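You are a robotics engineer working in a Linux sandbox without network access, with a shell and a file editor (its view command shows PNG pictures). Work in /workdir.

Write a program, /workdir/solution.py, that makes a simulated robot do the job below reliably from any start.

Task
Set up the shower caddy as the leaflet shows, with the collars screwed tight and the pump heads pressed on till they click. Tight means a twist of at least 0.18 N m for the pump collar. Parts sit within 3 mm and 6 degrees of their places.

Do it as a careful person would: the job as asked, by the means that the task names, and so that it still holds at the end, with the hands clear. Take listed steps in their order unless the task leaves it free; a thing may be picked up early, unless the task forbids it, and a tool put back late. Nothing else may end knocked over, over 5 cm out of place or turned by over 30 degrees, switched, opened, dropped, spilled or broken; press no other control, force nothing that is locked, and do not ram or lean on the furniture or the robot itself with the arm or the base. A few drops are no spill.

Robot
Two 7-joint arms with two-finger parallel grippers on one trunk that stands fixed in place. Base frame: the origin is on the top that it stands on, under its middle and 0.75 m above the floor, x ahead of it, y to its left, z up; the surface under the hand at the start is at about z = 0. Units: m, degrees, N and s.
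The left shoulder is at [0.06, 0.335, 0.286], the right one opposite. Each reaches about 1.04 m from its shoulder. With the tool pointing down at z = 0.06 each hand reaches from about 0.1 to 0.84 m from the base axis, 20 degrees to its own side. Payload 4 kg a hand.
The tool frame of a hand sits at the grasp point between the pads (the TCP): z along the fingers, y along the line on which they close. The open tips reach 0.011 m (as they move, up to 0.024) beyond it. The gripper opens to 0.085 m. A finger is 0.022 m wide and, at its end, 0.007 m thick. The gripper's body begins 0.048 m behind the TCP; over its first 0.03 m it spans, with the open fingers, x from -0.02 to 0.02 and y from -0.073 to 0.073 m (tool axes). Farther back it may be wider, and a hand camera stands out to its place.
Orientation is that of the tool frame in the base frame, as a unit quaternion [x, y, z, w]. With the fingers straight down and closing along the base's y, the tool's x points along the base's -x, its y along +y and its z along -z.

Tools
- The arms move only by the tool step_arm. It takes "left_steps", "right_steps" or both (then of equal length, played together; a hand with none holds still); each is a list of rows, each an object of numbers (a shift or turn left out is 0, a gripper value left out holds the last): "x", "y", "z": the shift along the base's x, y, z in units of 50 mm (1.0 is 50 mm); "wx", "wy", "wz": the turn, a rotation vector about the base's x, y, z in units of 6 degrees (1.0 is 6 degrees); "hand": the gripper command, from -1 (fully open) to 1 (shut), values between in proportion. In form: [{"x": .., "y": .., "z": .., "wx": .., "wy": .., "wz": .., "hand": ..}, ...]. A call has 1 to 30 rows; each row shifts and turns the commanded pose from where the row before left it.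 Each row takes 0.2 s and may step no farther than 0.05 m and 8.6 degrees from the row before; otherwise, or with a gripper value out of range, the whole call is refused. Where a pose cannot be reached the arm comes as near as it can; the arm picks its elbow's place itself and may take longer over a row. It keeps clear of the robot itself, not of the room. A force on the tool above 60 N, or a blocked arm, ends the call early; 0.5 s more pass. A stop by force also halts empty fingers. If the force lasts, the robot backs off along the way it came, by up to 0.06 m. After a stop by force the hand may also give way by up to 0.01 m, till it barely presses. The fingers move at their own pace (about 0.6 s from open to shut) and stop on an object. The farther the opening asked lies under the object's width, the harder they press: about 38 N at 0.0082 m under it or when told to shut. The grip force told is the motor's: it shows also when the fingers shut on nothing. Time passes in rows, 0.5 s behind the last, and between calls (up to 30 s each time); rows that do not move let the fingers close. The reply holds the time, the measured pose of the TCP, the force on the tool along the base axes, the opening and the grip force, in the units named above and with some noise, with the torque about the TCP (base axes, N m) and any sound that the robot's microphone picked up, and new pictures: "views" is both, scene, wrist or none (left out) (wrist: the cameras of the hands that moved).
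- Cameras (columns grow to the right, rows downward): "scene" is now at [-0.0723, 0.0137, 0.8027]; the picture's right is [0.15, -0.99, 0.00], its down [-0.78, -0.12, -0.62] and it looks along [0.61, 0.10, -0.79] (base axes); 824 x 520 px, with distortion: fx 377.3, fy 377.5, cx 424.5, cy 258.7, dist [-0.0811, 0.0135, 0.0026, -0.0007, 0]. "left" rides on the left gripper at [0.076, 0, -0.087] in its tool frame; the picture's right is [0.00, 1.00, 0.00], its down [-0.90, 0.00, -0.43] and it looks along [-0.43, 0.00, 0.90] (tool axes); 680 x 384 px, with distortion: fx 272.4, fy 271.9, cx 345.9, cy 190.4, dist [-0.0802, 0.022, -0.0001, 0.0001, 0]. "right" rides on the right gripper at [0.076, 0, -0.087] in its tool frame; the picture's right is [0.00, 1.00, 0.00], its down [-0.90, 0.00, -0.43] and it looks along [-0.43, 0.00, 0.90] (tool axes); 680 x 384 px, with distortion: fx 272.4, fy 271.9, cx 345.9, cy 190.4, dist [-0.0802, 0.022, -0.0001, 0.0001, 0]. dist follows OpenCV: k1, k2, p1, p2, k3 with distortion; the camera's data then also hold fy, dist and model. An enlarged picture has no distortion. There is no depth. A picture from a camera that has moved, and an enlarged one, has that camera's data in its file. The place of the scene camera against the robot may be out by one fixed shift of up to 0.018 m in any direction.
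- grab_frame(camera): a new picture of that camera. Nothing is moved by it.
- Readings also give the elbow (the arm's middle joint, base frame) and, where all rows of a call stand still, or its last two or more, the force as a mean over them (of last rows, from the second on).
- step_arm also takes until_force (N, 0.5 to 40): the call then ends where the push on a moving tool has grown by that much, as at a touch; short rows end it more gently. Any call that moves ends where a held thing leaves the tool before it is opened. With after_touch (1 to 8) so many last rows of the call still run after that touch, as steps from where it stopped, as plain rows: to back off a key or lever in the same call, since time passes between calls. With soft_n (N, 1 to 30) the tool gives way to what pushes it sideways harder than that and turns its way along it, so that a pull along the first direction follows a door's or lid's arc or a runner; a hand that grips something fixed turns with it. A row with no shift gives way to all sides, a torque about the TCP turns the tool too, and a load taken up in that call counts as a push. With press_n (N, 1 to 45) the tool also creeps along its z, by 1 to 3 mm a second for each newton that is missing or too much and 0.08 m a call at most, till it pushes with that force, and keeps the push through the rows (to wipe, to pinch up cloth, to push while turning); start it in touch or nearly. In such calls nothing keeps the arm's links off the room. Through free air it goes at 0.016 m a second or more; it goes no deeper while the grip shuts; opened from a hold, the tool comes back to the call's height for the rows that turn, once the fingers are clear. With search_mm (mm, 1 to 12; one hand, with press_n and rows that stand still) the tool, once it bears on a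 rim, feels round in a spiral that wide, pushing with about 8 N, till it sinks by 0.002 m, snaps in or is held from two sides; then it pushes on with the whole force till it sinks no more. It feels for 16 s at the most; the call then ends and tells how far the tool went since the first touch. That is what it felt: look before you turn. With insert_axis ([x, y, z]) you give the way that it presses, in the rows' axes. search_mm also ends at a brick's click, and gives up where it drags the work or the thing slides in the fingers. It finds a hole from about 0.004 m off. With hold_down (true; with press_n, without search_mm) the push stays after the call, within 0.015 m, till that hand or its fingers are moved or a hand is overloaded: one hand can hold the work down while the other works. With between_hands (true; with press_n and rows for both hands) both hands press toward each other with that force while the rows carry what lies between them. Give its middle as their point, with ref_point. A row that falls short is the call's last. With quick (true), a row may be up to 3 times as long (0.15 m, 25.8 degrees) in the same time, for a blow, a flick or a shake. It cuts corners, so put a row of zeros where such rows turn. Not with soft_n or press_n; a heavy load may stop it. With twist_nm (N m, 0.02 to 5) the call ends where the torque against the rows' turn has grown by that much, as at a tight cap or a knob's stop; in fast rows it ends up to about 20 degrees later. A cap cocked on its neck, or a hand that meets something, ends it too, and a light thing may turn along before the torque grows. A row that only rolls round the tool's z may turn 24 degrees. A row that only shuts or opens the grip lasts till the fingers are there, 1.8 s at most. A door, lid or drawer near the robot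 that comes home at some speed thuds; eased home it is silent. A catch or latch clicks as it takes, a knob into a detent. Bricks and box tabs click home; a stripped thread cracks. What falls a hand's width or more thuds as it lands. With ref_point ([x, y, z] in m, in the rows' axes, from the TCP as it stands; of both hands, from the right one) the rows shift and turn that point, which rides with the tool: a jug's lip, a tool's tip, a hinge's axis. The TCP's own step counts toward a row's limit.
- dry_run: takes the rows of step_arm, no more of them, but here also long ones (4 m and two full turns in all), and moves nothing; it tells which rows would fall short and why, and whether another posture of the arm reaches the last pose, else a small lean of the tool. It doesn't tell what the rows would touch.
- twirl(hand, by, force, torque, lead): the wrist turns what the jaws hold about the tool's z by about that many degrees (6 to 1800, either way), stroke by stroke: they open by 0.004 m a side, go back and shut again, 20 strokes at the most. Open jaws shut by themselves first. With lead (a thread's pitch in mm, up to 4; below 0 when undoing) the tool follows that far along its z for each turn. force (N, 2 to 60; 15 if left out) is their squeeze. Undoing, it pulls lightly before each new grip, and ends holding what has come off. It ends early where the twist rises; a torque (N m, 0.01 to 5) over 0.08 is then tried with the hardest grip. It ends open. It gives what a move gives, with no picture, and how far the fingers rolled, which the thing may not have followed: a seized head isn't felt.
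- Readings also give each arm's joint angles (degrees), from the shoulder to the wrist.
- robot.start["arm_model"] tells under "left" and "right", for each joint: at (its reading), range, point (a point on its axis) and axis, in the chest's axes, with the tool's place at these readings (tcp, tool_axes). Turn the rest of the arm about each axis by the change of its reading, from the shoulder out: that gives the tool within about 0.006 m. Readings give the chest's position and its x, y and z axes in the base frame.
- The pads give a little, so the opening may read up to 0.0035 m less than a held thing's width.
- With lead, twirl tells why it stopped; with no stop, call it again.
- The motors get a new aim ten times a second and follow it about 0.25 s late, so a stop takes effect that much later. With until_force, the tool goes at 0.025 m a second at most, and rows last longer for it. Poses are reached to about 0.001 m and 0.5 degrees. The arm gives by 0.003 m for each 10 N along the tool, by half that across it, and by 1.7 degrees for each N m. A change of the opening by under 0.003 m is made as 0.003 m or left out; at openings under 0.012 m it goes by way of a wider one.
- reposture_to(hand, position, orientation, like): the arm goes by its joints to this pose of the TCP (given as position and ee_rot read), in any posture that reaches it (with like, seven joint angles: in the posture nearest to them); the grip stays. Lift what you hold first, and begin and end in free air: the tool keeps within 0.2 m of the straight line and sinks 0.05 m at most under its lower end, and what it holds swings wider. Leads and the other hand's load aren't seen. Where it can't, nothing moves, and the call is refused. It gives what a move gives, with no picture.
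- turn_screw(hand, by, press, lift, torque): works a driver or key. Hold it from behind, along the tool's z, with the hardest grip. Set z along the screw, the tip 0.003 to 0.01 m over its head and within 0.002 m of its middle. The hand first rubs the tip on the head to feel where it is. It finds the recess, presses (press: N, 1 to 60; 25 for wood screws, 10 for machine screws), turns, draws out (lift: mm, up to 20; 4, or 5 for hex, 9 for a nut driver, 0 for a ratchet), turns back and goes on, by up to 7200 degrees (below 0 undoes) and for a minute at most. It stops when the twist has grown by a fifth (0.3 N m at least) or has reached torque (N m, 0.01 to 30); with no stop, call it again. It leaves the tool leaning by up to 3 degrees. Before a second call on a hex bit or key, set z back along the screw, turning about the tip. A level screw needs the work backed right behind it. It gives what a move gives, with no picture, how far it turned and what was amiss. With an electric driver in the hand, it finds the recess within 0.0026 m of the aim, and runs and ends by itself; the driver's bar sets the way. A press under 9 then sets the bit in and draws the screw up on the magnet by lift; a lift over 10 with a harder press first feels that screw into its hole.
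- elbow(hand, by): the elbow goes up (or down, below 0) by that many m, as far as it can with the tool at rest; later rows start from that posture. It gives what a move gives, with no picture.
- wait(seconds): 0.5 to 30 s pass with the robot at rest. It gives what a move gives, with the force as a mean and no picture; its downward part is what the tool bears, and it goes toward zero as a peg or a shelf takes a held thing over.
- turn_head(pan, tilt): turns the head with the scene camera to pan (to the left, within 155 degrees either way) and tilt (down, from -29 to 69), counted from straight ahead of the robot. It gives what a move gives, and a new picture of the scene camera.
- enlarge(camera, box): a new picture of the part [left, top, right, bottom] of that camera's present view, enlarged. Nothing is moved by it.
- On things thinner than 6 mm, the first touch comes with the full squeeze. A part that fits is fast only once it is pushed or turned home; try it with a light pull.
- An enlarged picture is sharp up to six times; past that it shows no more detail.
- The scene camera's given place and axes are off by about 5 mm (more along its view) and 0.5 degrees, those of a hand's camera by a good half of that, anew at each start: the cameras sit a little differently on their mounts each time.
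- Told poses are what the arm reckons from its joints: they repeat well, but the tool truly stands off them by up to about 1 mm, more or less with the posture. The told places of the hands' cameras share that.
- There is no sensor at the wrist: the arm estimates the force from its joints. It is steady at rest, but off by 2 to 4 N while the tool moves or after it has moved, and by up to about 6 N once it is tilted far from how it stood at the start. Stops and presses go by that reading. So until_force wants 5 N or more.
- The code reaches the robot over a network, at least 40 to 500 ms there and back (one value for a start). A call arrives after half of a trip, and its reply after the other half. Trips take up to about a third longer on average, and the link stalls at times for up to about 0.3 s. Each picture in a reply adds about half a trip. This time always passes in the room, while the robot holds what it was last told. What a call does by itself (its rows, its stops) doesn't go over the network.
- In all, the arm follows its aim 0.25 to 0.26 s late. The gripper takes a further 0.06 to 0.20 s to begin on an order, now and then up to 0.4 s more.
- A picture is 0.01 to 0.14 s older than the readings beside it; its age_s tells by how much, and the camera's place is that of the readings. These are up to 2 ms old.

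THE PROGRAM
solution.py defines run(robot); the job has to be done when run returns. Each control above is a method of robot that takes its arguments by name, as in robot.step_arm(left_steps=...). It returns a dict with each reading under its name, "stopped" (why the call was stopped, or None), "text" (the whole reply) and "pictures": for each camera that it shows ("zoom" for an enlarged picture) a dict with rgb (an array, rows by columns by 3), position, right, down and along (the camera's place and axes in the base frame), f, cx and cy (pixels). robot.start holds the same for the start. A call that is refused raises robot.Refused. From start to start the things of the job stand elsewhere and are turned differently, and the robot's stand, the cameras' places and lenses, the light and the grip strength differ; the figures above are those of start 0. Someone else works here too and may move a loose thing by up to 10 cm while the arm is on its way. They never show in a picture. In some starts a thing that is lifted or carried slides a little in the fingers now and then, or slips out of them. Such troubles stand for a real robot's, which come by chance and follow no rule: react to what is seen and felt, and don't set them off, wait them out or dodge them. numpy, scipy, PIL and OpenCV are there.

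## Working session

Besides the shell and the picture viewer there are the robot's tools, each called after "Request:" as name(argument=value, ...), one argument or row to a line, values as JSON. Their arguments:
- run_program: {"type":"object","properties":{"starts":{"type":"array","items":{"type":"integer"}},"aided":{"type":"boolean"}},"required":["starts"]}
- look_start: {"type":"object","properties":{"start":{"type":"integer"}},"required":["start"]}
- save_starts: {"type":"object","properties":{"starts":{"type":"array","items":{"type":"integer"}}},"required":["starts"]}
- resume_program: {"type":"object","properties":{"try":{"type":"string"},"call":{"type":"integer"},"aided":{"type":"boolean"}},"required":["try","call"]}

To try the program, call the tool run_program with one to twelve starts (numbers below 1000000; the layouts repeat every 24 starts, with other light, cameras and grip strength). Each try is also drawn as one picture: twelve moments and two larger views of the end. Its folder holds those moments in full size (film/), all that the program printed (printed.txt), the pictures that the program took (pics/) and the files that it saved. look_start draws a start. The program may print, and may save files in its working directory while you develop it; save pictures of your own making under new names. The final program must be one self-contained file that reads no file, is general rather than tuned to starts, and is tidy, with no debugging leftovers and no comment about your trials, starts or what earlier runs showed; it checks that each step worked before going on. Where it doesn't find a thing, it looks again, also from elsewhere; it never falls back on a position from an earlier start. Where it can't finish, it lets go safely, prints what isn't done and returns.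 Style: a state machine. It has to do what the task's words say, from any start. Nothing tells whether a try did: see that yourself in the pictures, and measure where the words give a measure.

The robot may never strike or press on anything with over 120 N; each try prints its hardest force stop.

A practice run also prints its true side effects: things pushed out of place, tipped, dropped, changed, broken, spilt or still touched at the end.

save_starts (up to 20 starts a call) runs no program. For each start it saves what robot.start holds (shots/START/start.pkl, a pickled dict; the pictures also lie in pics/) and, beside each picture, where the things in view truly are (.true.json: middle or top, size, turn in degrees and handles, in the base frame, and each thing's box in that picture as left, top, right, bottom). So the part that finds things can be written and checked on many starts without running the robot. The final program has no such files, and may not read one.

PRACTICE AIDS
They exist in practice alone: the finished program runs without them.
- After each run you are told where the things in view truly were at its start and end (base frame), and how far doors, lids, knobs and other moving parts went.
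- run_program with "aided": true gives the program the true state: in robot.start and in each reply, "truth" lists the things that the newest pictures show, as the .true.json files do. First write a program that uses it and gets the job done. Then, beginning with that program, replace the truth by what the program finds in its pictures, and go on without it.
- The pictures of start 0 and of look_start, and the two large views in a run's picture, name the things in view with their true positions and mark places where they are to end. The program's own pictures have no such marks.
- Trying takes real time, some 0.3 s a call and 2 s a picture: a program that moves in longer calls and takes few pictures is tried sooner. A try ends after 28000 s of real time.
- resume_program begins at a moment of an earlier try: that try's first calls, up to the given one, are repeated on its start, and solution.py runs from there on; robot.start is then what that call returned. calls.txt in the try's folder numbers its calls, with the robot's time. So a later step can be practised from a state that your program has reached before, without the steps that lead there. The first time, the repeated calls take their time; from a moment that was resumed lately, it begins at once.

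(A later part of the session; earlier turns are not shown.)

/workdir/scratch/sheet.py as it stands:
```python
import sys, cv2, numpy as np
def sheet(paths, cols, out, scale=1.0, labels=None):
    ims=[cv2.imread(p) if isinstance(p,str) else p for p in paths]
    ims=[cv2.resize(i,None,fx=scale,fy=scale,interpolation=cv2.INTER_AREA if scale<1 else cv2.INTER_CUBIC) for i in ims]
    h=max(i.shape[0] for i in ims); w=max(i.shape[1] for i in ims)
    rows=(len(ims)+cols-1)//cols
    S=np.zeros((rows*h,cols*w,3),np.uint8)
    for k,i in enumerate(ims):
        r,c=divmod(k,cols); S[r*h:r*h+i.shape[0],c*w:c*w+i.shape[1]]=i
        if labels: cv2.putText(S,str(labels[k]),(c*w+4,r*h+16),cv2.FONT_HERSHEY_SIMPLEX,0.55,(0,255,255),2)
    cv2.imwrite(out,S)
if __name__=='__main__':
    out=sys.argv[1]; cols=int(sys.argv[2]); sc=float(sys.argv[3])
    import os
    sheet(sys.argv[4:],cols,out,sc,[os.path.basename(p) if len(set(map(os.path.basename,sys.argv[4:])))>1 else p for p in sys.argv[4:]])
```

View /workdir/scratch/a.png

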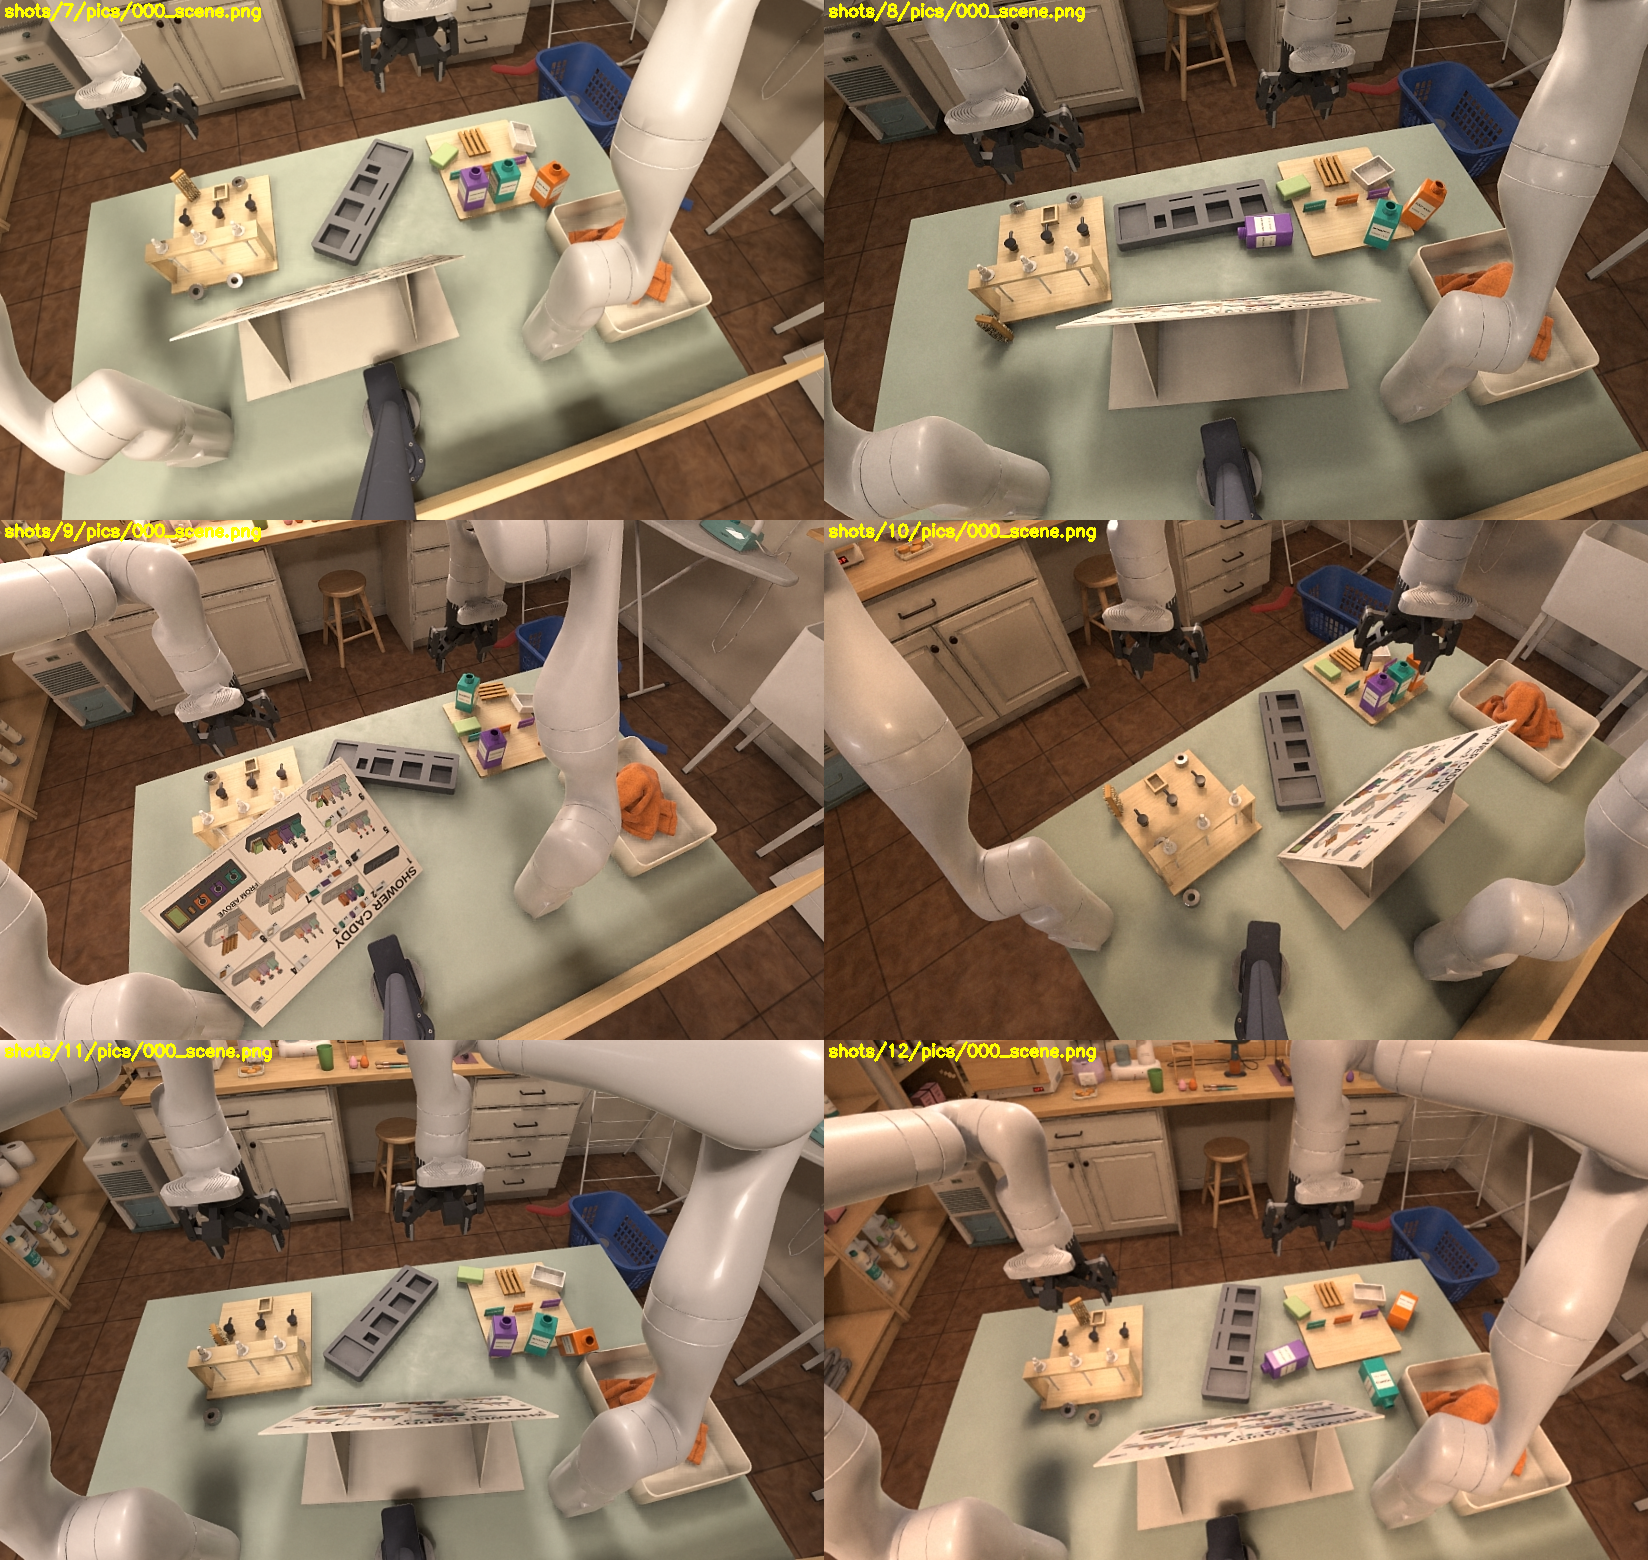

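View /workdir/scratch/b.png

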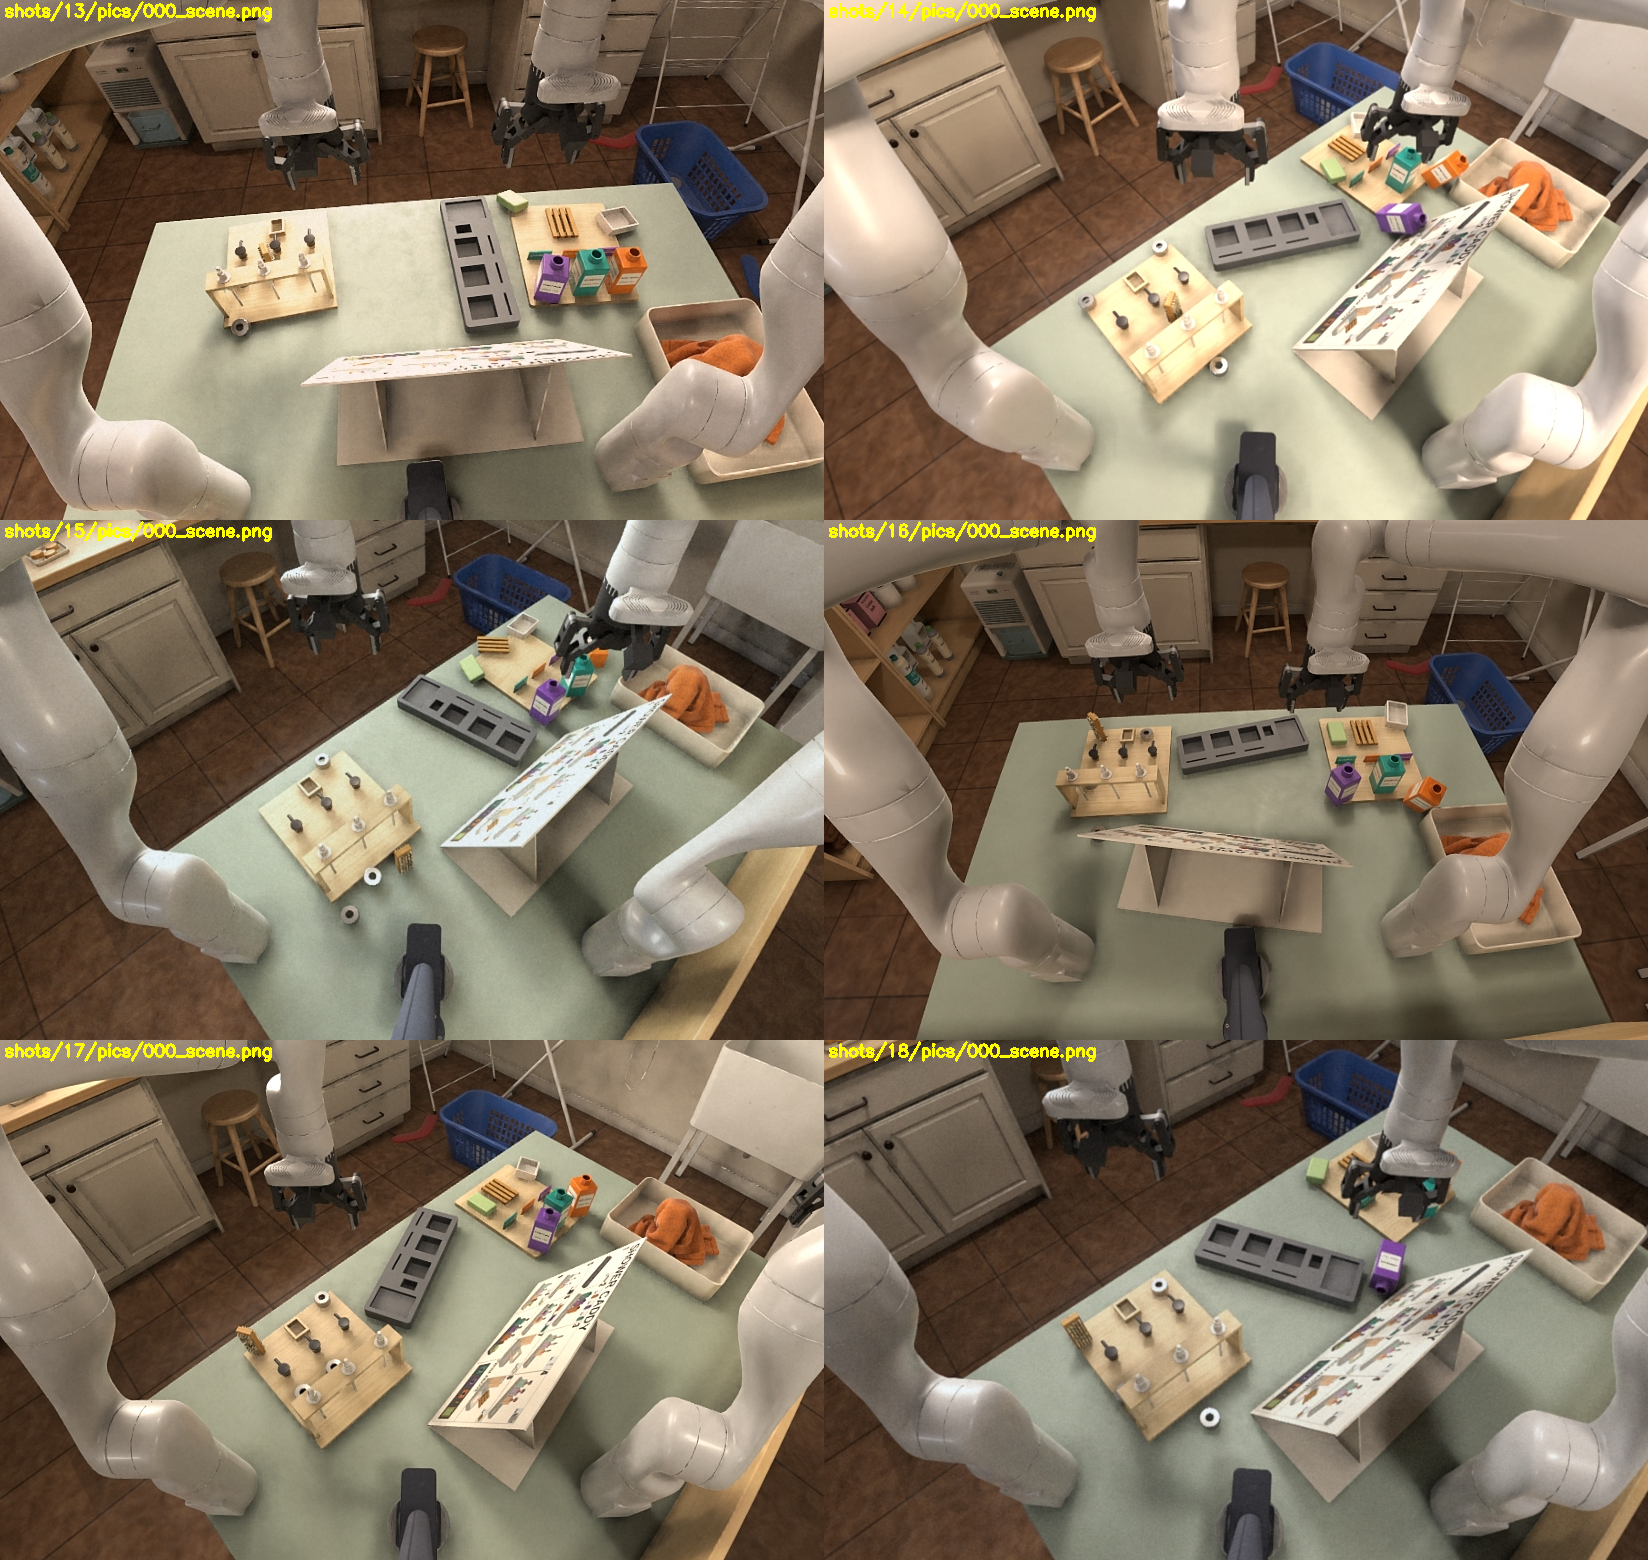

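View /workdir/scratch/c.png

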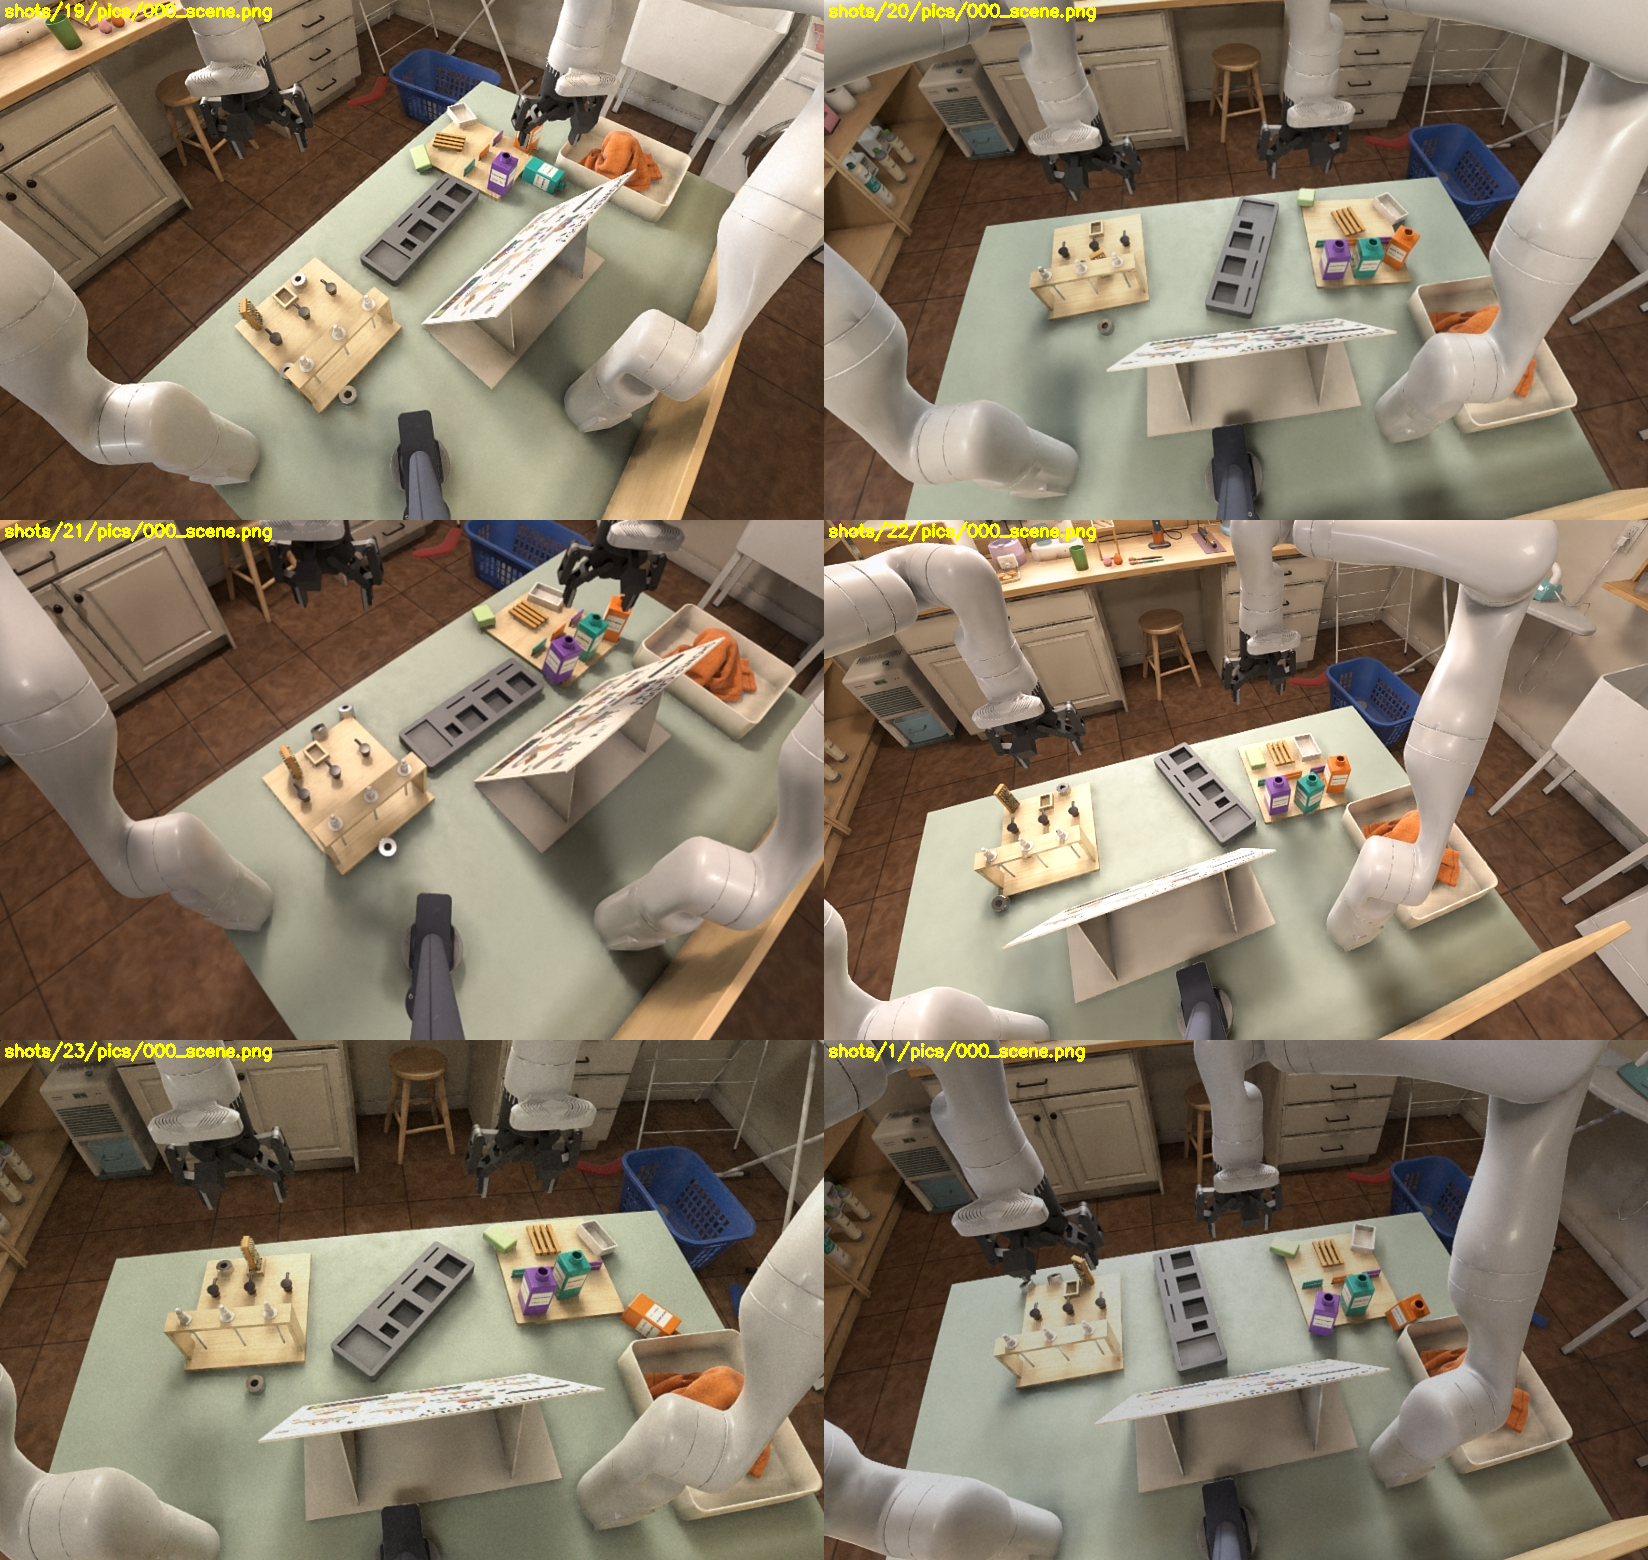

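```bash
cd /workdir && cat > solution.py <<'E'
import numpy as np
def run(robot):
    print(dir(robot))
    print(robot.start.get('truth'))
    for box in ([135,230,435,515],[130,330,290,450],[230,230,380,350],[290,290,430,400],[220,320,370,440],[180,390,330,510]):
        r=robot.enlarge(camera='scene',box=box)
        print(r['text'], {k:(v if k!='rgb' else v.shape) for k,v in r['pictures']['zoom'].items()})
E
```

```text
(no output)
```

Request:
run_program(
  starts=[9],
  aided=true,
)

```text
start 9: the program ran to its end; ended at 2 s after 6 calls; force stops 0; side effects: none; picture: runs/004_start9/film.png
truly, at the start (base frame, m): shower caddy middle [0.481, -0.153, 0.015], turned 59.0 degrees; refill bottle middle [0.607, -0.424, 0.068], turned -137.0 degrees; pump tube middle [0.422, 0.114, 0.084], turned 83.0 degrees; name plate middle [0.481, -0.395, 0.021], turned 88.0 degrees; refill bottle middle [0.406, -0.392, 0.068], turned 88.0 degrees; pump tube middle [0.422, 0.189, 0.084], turned 96.0 degrees; name plate middle [0.476, -0.545, 0.021], turned 88.0 degrees; refill bottle middle [0.395, -0.573, 0.068], turned 119.0 degrees; pump tube middle [0.422, 0.264, 0.084], turned 101.0 degrees; name plate middle [0.479, -0.47, 0.021], turned 88.0 degrees; drip dish middle [0.543, -0.592, 0.022], turned 176.0 degrees; soap grid middle [0.626, -0.517, 0.02], turned 172.0 degrees; olive soap middle [0.525, -0.386, 0.023], turned 176.0 degrees; hand brush middle [0.473, 0.167, 0.021], turned 5.0 degrees; pump collar middle [0.616, 0.29, 0.019], turned -33.0 degrees; pump head middle [0.558, 0.112, 0.032], turned 81.0 degrees
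truly, at the end (base frame, m): shower caddy middle [0.481, -0.153, 0.015], turned 59.0 degrees; refill bottle middle [0.607, -0.424, 0.068], turned -137.0 degrees; pump tube middle [0.422, 0.114, 0.084], turned 83.0 degrees; name plate middle [0.481, -0.395, 0.021], turned 88.0 degrees; refill bottle middle [0.406, -0.392, 0.068], turned 88.0 degrees; pump tube middle [0.422, 0.189, 0.084], turned 96.0 degrees; name plate middle [0.476, -0.545, 0.021], turned 88.0 degrees; refill bottle middle [0.395, -0.573, 0.068], turned 119.0 degrees; pump tube middle [0.422, 0.264, 0.084], turned 101.0 degrees; name plate middle [0.479, -0.47, 0.021], turned 88.0 degrees; drip dish middle [0.543, -0.592, 0.022], turned 176.0 degrees; soap grid middle [0.626, -0.517, 0.02], turned 172.0 degrees; olive soap middle [0.525, -0.386, 0.023], turned 176.0 degrees; hand brush middle [0.473, 0.167, 0.021], turned 5.0 degrees; pump collar middle [0.616, 0.29, 0.019], turned -33.0 degrees; pump head middle [0.558, 0.112, 0.032], turned 81.0 degrees
, 0.02], 'size': [0.058, 0.085, 0.015], 'yaw': 172.0, 'tilt': 0, 'foot_top_z': [0.012, 0.027]}, {'name': 'olive soap', 'centre': [0.525, -0.386, 0.023], 'size': [0.044, 0.07, 0.022], 'yaw': 176.0, 'tilt': 0, 'foot_top_z': [0.012, 0.034]}, {'name': 'hand brush', 'centre': [0.473, 0.167, 0.021], 'size': [0.022, 0.032, 0.088], 'yaw': 5.0, 'tilt': 90, 'foot_top_z': [0.01, 0.032]}, {'name': 'pump collar', 'centre': [0.616, 0.29, 0.019], 'size': [0.034, 0.034, 0.018], 'yaw': -33.0, 'tilt': 0, 'foot_top_z': [0.01, 0.029]}, {'name': 'pump head', 'centre': [0.558, 0.112, 0.032], 'size': [0.024, 0.045, 0.02], 'yaw': 81.0, 'tilt': 0, 'foot_top_z': [0.022, 0.042]}]
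1.69 times; it has an f, cx and cy of its own {'position': array([-0.0835, -0.0307,  0.7957]), 'right': array([-0.3728, -0.9279,  0.    ]), 'down': array([-0.7729,  0.3105, -0.5533]), 'along': array([ 0.5134, -0.2063, -0.833 ]), 'f': 631.7, 'cx': 666.6, 'cy': 51.9, 'age_s': 0.044, 'rgb': (517, 824, 3)}
3.94 times; it has an f, cx and cy of its own {'position': array([-0.0835, -0.0307,  0.7957]), 'right': array([-0.3728, -0.9279,  0.    ]), 'down': array([-0.7729,  0.3105, -0.5533]), 'along': array([ 0.5134, -0.2063, -0.833 ]), 'f': 1474.3, 'cx': 1299.5, 'cy': -283.6, 'age_s': 0.041, 'rgb': (517, 824, 3)}
4.21 times; it has an f, cx and cy of its own {'position': array([-0.0835, -0.0307,  0.7957]), 'right': array([-0.3728, -0.9279,  0.    ]), 'down': array([-0.7729,  0.3105, -0.5533]), 'along': array([ 0.5134, -0.2063, -0.833 ]), 'f': 1575.5, 'cx': 925.4, 'cy': 124.7, 'age_s': 0.037, 'rgb': (517, 824, 3)}
4.60 times; it has an f, cx and cy of its own {'position': array([-0.0835, -0.0307,  0.7957]), 'right': array([-0.3728, -0.9279,  0.    ]), 'down': array([-0.7729,  0.3105, -0.5533]), 'along': array([ 0.5134, -0.2063, -0.833 ]), 'f': 1721.4, 'cx': 714.4, 'cy': -144.2, 'age_s': 0.034, 'rgb': (517, 824, 3)}
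4.09 times; it has an f, cx and cy of its own {'position': array([-0.0835, -0.0307,  0.7957]), 'right': array([-0.3728, -0.9279,  0.    ]), 'down': array([-0.7729,  0.3105, -0.5533]), 'along': array([ 0.5134, -0.2063, -0.833 ]), 'f': 1530.0, 'cx': 958.6, 'cy': -251.3, 'age_s': 0.02, 'rgb': (517, 824, 3)}
3.86 times; it has an f, cx and cy of its own {'position': array([-0.0835, -0.0307,  0.7957]), 'right': array([-0.3728, -0.9279,  0.    ]), 'down': array([-0.7729,  0.3105, -0.5533]), 'along': array([ 0.5134, -0.2063, -0.833 ]), 'f': 1442.3, 'cx': 1098.7, 'cy': -512.1, 'age_s': 0.04, 'rgb': (517, 824, 3)}
```

```bash
cd /workdir && ls -R runs/004_start9 | head -50; head -c 1500 runs/004_start9/printed.txt; cat runs/004_start9/calls.txt; python3 - <<'E'
import cv2,glob,sys
sys.path.insert(0,'scratch')
from sheet import sheet
ps=sorted(glob.glob('runs/004_start9/pics/*zoom*.png'))
print(ps)
sheet([cv2.rotate(cv2.imread(p),cv2.ROTATE_180) for p in ps],2,'scratch/a.png')
E
```

```text
runs/004_start9:
calls.txt
film
film.png
pics
printed.txt
solution.py

runs/004_start9/film:
00_0s.png
01_0s.png
02_0s.png
03_0s.png
04_0s.png
05_0s.png
06_2s.png
07_2s.png
08_2s.png
09_2s.png
10_2s.png
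11_2s.png

runs/004_start9/pics:
000_left.json
000_left.png
000_right.json
000_right.png
000_scene.json
000_scene.png
001_zoom.json
001_zoom.png
002_zoom.json
002_zoom.png
003_zoom.json
003_zoom.png
004_zoom.json
004_zoom.png
005_zoom.json
005_zoom.png
006_zoom.json
006_zoom.png
['Refused', '__class__', '__copy__', '__deepcopy__', '__delattr__', '__dict__', '__dir__', '__doc__', '__eq__', '__firstlineno__', '__format__', '__ge__', '__getattr__', '__getattribute__', '__getstate__', '__gt__', '__hash__', '__init__', '__init_subclass__', '__le__', '__lt__', '__module__', '__ne__', '__new__', '__reduce__', '__reduce_ex__', '__repr__', '__setattr__', '__sizeof__', '__static_attributes__', '__str__', '__subclasshook__', '__weakref__', '_answer', '_n', 'start']
[{'name': 'shower caddy', 'centre': [0.481, -0.153, 0.015], 'size': [0.336, 0.108, 0.03], 'yaw': 59.0, 'tilt': 0, 'foot_top_z': [0.0, 0.03]}, {'name': 'refill bottle', 'centre': [0.607, -0.424, 0.068], 'size': [0.05, 0.05, 0.111], 'yaw': -137.0, 'tilt': 0, 'foot_top_z': [0.012, 0.123]}, {'name': 'pump tube', 'centre': [0.422, 0.114, 0.084], 'size': [0.024, 0.024, 0.135], 'yaw': 83.0, 'tilt': 0, 'foot_top_z': [0.016, 0.151]}, {'name': 'name plate', 'centre': [0.481, -0.395, 0.021], 'size': [0.05, 0.004, 0.034], 'yaw': 88.0, 'tilt': 0, 'foot_top_z': [0.004, 0.038]}, {'name': 'refill bottle', 'centre': [0.406, -0.392, 0.068], 'size': [0.05, 0.05, 0.111], 'yaw': 88.0, 'tilt': 0, 'foot_top_z': [0.012, 0.123]}, {'name': 'pump tube', 'centre': [0.422, 0.189, 0.084], 'size': [0.024, 0.024, 0.135], 'yaw': 96.0, 'tilt': 0, 'foot_top_z': [0.016, 0.151]}, {'name': 'name plate', 'centre': [0.476, -0.545, 0.021], 'size': [0.05, 0.004, 0.034], 'yaw': 88.0, 'tilt': 0, 'foot_top_z': [0.004, 0.038]}, {'name': 'refill 1 0.1 s enlarge
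2 0.5 s enlarge
3 0.8 s enlarge
4 1.1 s enlarge
5 1.5 s enlarge
6 1.8 s enlarge
['runs/004_start9/pics/001_zoom.png', 'runs/004_start9/pics/002_zoom.png', 'runs/004_start9/pics/003_zoom.png', 'runs/004_start9/pics/004_zoom.png', 'runs/004_start9/pics/005_zoom.png', 'runs/004_start9/pics/006_zoom.png']
```

View /workdir/scratch/a.png

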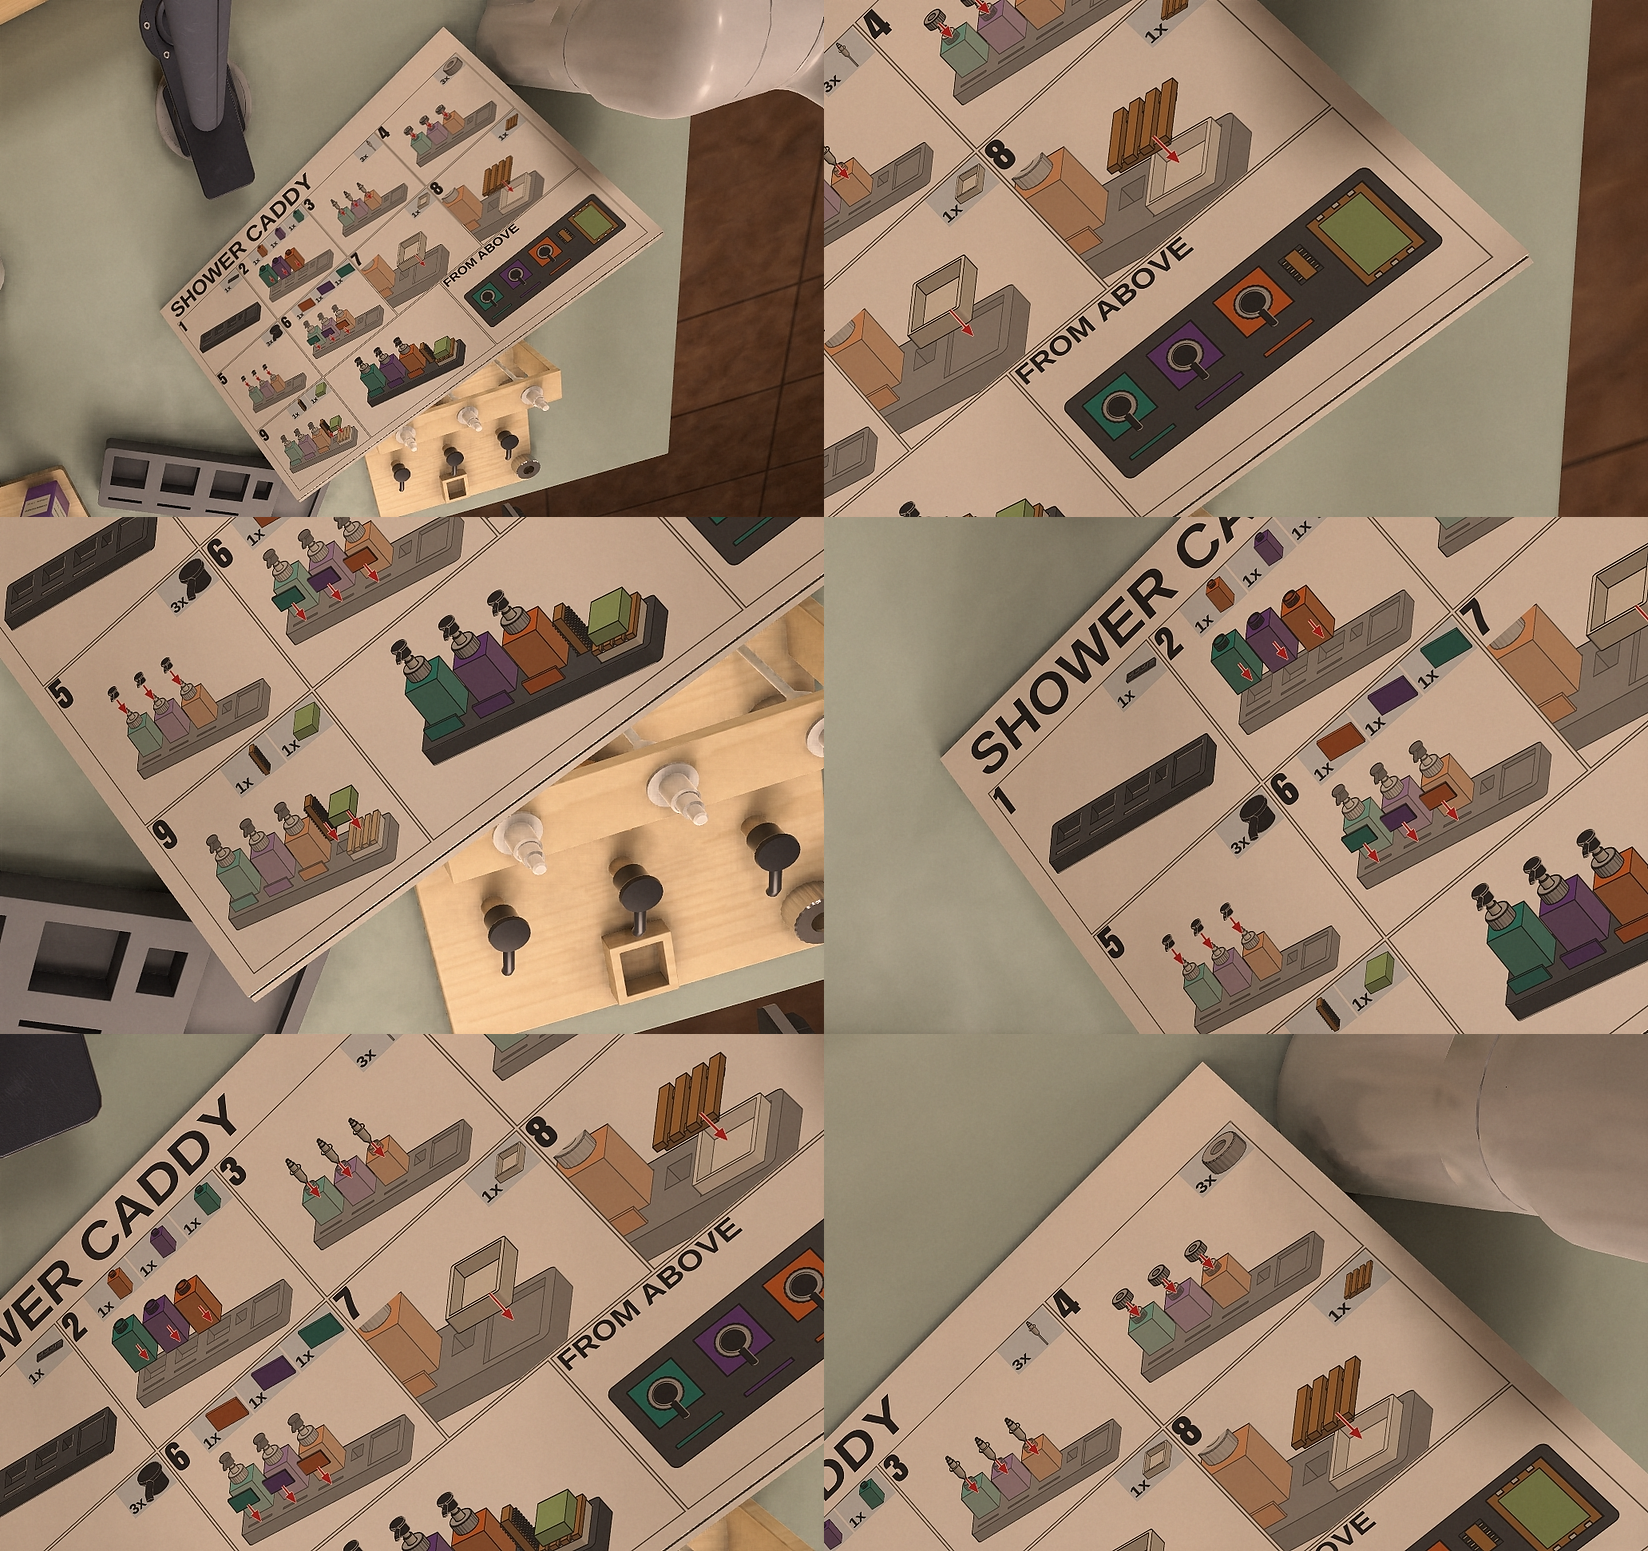

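View /workdir/runs/004_start9/film.png

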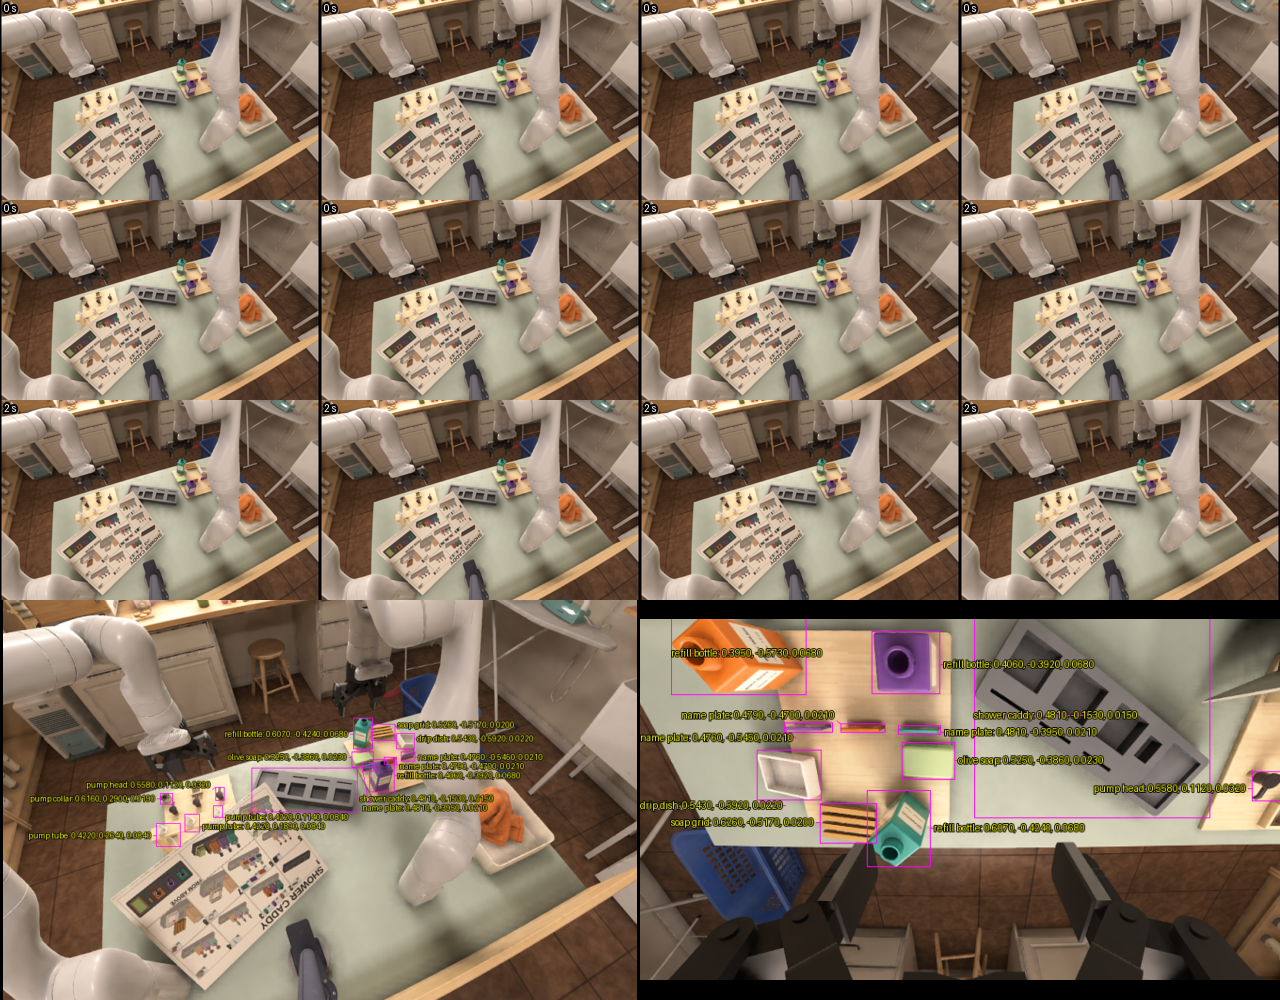

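```bash
cd /workdir && python3 - <<'E'
import json,pickle,numpy as np
for s in range(24):
    T={}
    for c in ['scene','left','right']:
        for t in json.load(open(f'/workdir/shots/{s}/pics/000_{c}.true.json'))['things']:
            T[(t['name'],tuple(t['centre']))]=t
    cad=[t for t in T.values() if t['name']=='shower caddy'][0]
    o=f"{s:2d} caddy {cad['centre'][:2]} {cad['yaw']:.0f} |"
    for k in sorted(T):
        t=T[k]
        d=np.hypot(t['centre'][0]-.06,abs(t['centre'][1])-.335)
        if t['tilt'] or d>0.7: o+=f" {t['name'].split()[-1]} t{t['tilt']} d{d:.2f};"
    print(o)
E
python3 -c "import torch" ; python3 -c "import numba"; pip list 2>/dev/null | head -40; which gcc g++ cc
```

```text
 0 caddy [0.527, -0.036] -23 | dish t13 d0.85; soap t0 d0.71; bottle t90 d0.76; grid t0 d0.75;
 1 caddy [0.487, 0.008] -175 | collar t25 d0.57; bottle t17 d0.31;
 2 caddy [0.487, -0.096] 179 | bottle t71 d0.39; bottle t90 d0.45;
 3 caddy [0.495, -0.1] -14 | dish t16 d0.57;
 4 caddy [0.524, -0.098] 98 | bottle t90 d0.44;
 5 caddy [0.577, -0.014] -39 | dish t0 d0.80; plate t0 d0.74; soap t0 d0.71; grid t0 d0.75;
 6 caddy [0.49, -0.066] 131 | dish t0 d0.79; plate t0 d0.73; soap t21 d0.72; grid t0 d0.74;
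 7 caddy [0.483, -0.065] -38 | dish t17 d0.52;
 8 caddy [0.528, -0.038] 89 | bottle t17 d0.39; bottle t90 d0.41;
 9 caddy [0.481, -0.153] 59 | dish t16 d0.55; brush t90 d0.45;
10 caddy [0.507, -0.035] -169 | dish t0 d0.82; plate t0 d0.70; plate t0 d0.75; soap t0 d0.74; grid t0 d0.77;
11 caddy [0.512, -0.026] 137 | bottle t29 d0.30;
12 caddy [0.484, -0.081] 164 | bottle t90 d0.24; bottle t90 d0.37; bottle t90 d0.48;
13 caddy [0.49, -0.151] 2 | dish t12 d0.52; soap t17 d0.59;
14 caddy [0.519, -0.041] -73 | dish t0 d0.84; plate t0 d0.74; bottle t47 d0.49; bottle t26 d0.65; grid t0 d0.75;
15 caddy [0.581, -0.08] 58 | dish t0 d0.87; plate t0 d0.74; soap t24 d0.72; bottle t90 d0.79; grid t0 d0.80;
16 caddy [0.555, -0.035] -80 | bottle t18 d0.30;
17 caddy [0.557, 0.016] 160 | dish t12 d0.84; plate t0 d0.74; soap t0 d0.71; grid t0 d0.75;
18 caddy [0.51, -0.027] -107 | dish t0 d0.82; plate t0 d0.74; soap t0 d0.75; bottle t90 d0.45; grid t0 d0.75;
19 caddy [0.52, -0.075] 134 | dish t0 d0.86; plate t0 d0.74; soap t21 d0.73; bottle t90 d0.58; bottle t0 d0.71; grid t0 d0.76;
20 caddy [0.486, -0.088] -21 | dish t15 d0.53; soap t20 d0.58;
21 caddy [0.489, -0.07] 132 | dish t0 d0.81; plate t0 d0.73; soap t17 d0.76; collar t20 d0.44; grid t0 d0.74;
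22 caddy [0.501, -0.13] -162 |
23 caddy [0.466, -0.05] 135 | dish t17 d0.56; bottle t90 d0.36;Traceback (most recent call last):
  File "<string>", line 1, in <module>
    import torch
ModuleNotFoundError: No module named 'torch'
Traceback (most recent call last):
  File "<string>", line 1, in <module>
    import numba
ModuleNotFoundError: No module named 'numba'
which: no gcc in (/usr/local/sbin:/usr/local/bin:/usr/sbin:/usr/bin:/sbin:/bin)
which: no g++ in (/usr/local/sbin:/usr/local/bin:/usr/sbin:/usr/bin:/sbin:/bin)
which: no cc in (/usr/local/sbin:/usr/local/bin:/usr/sbin:/usr/bin:/sbin:/bin)
```

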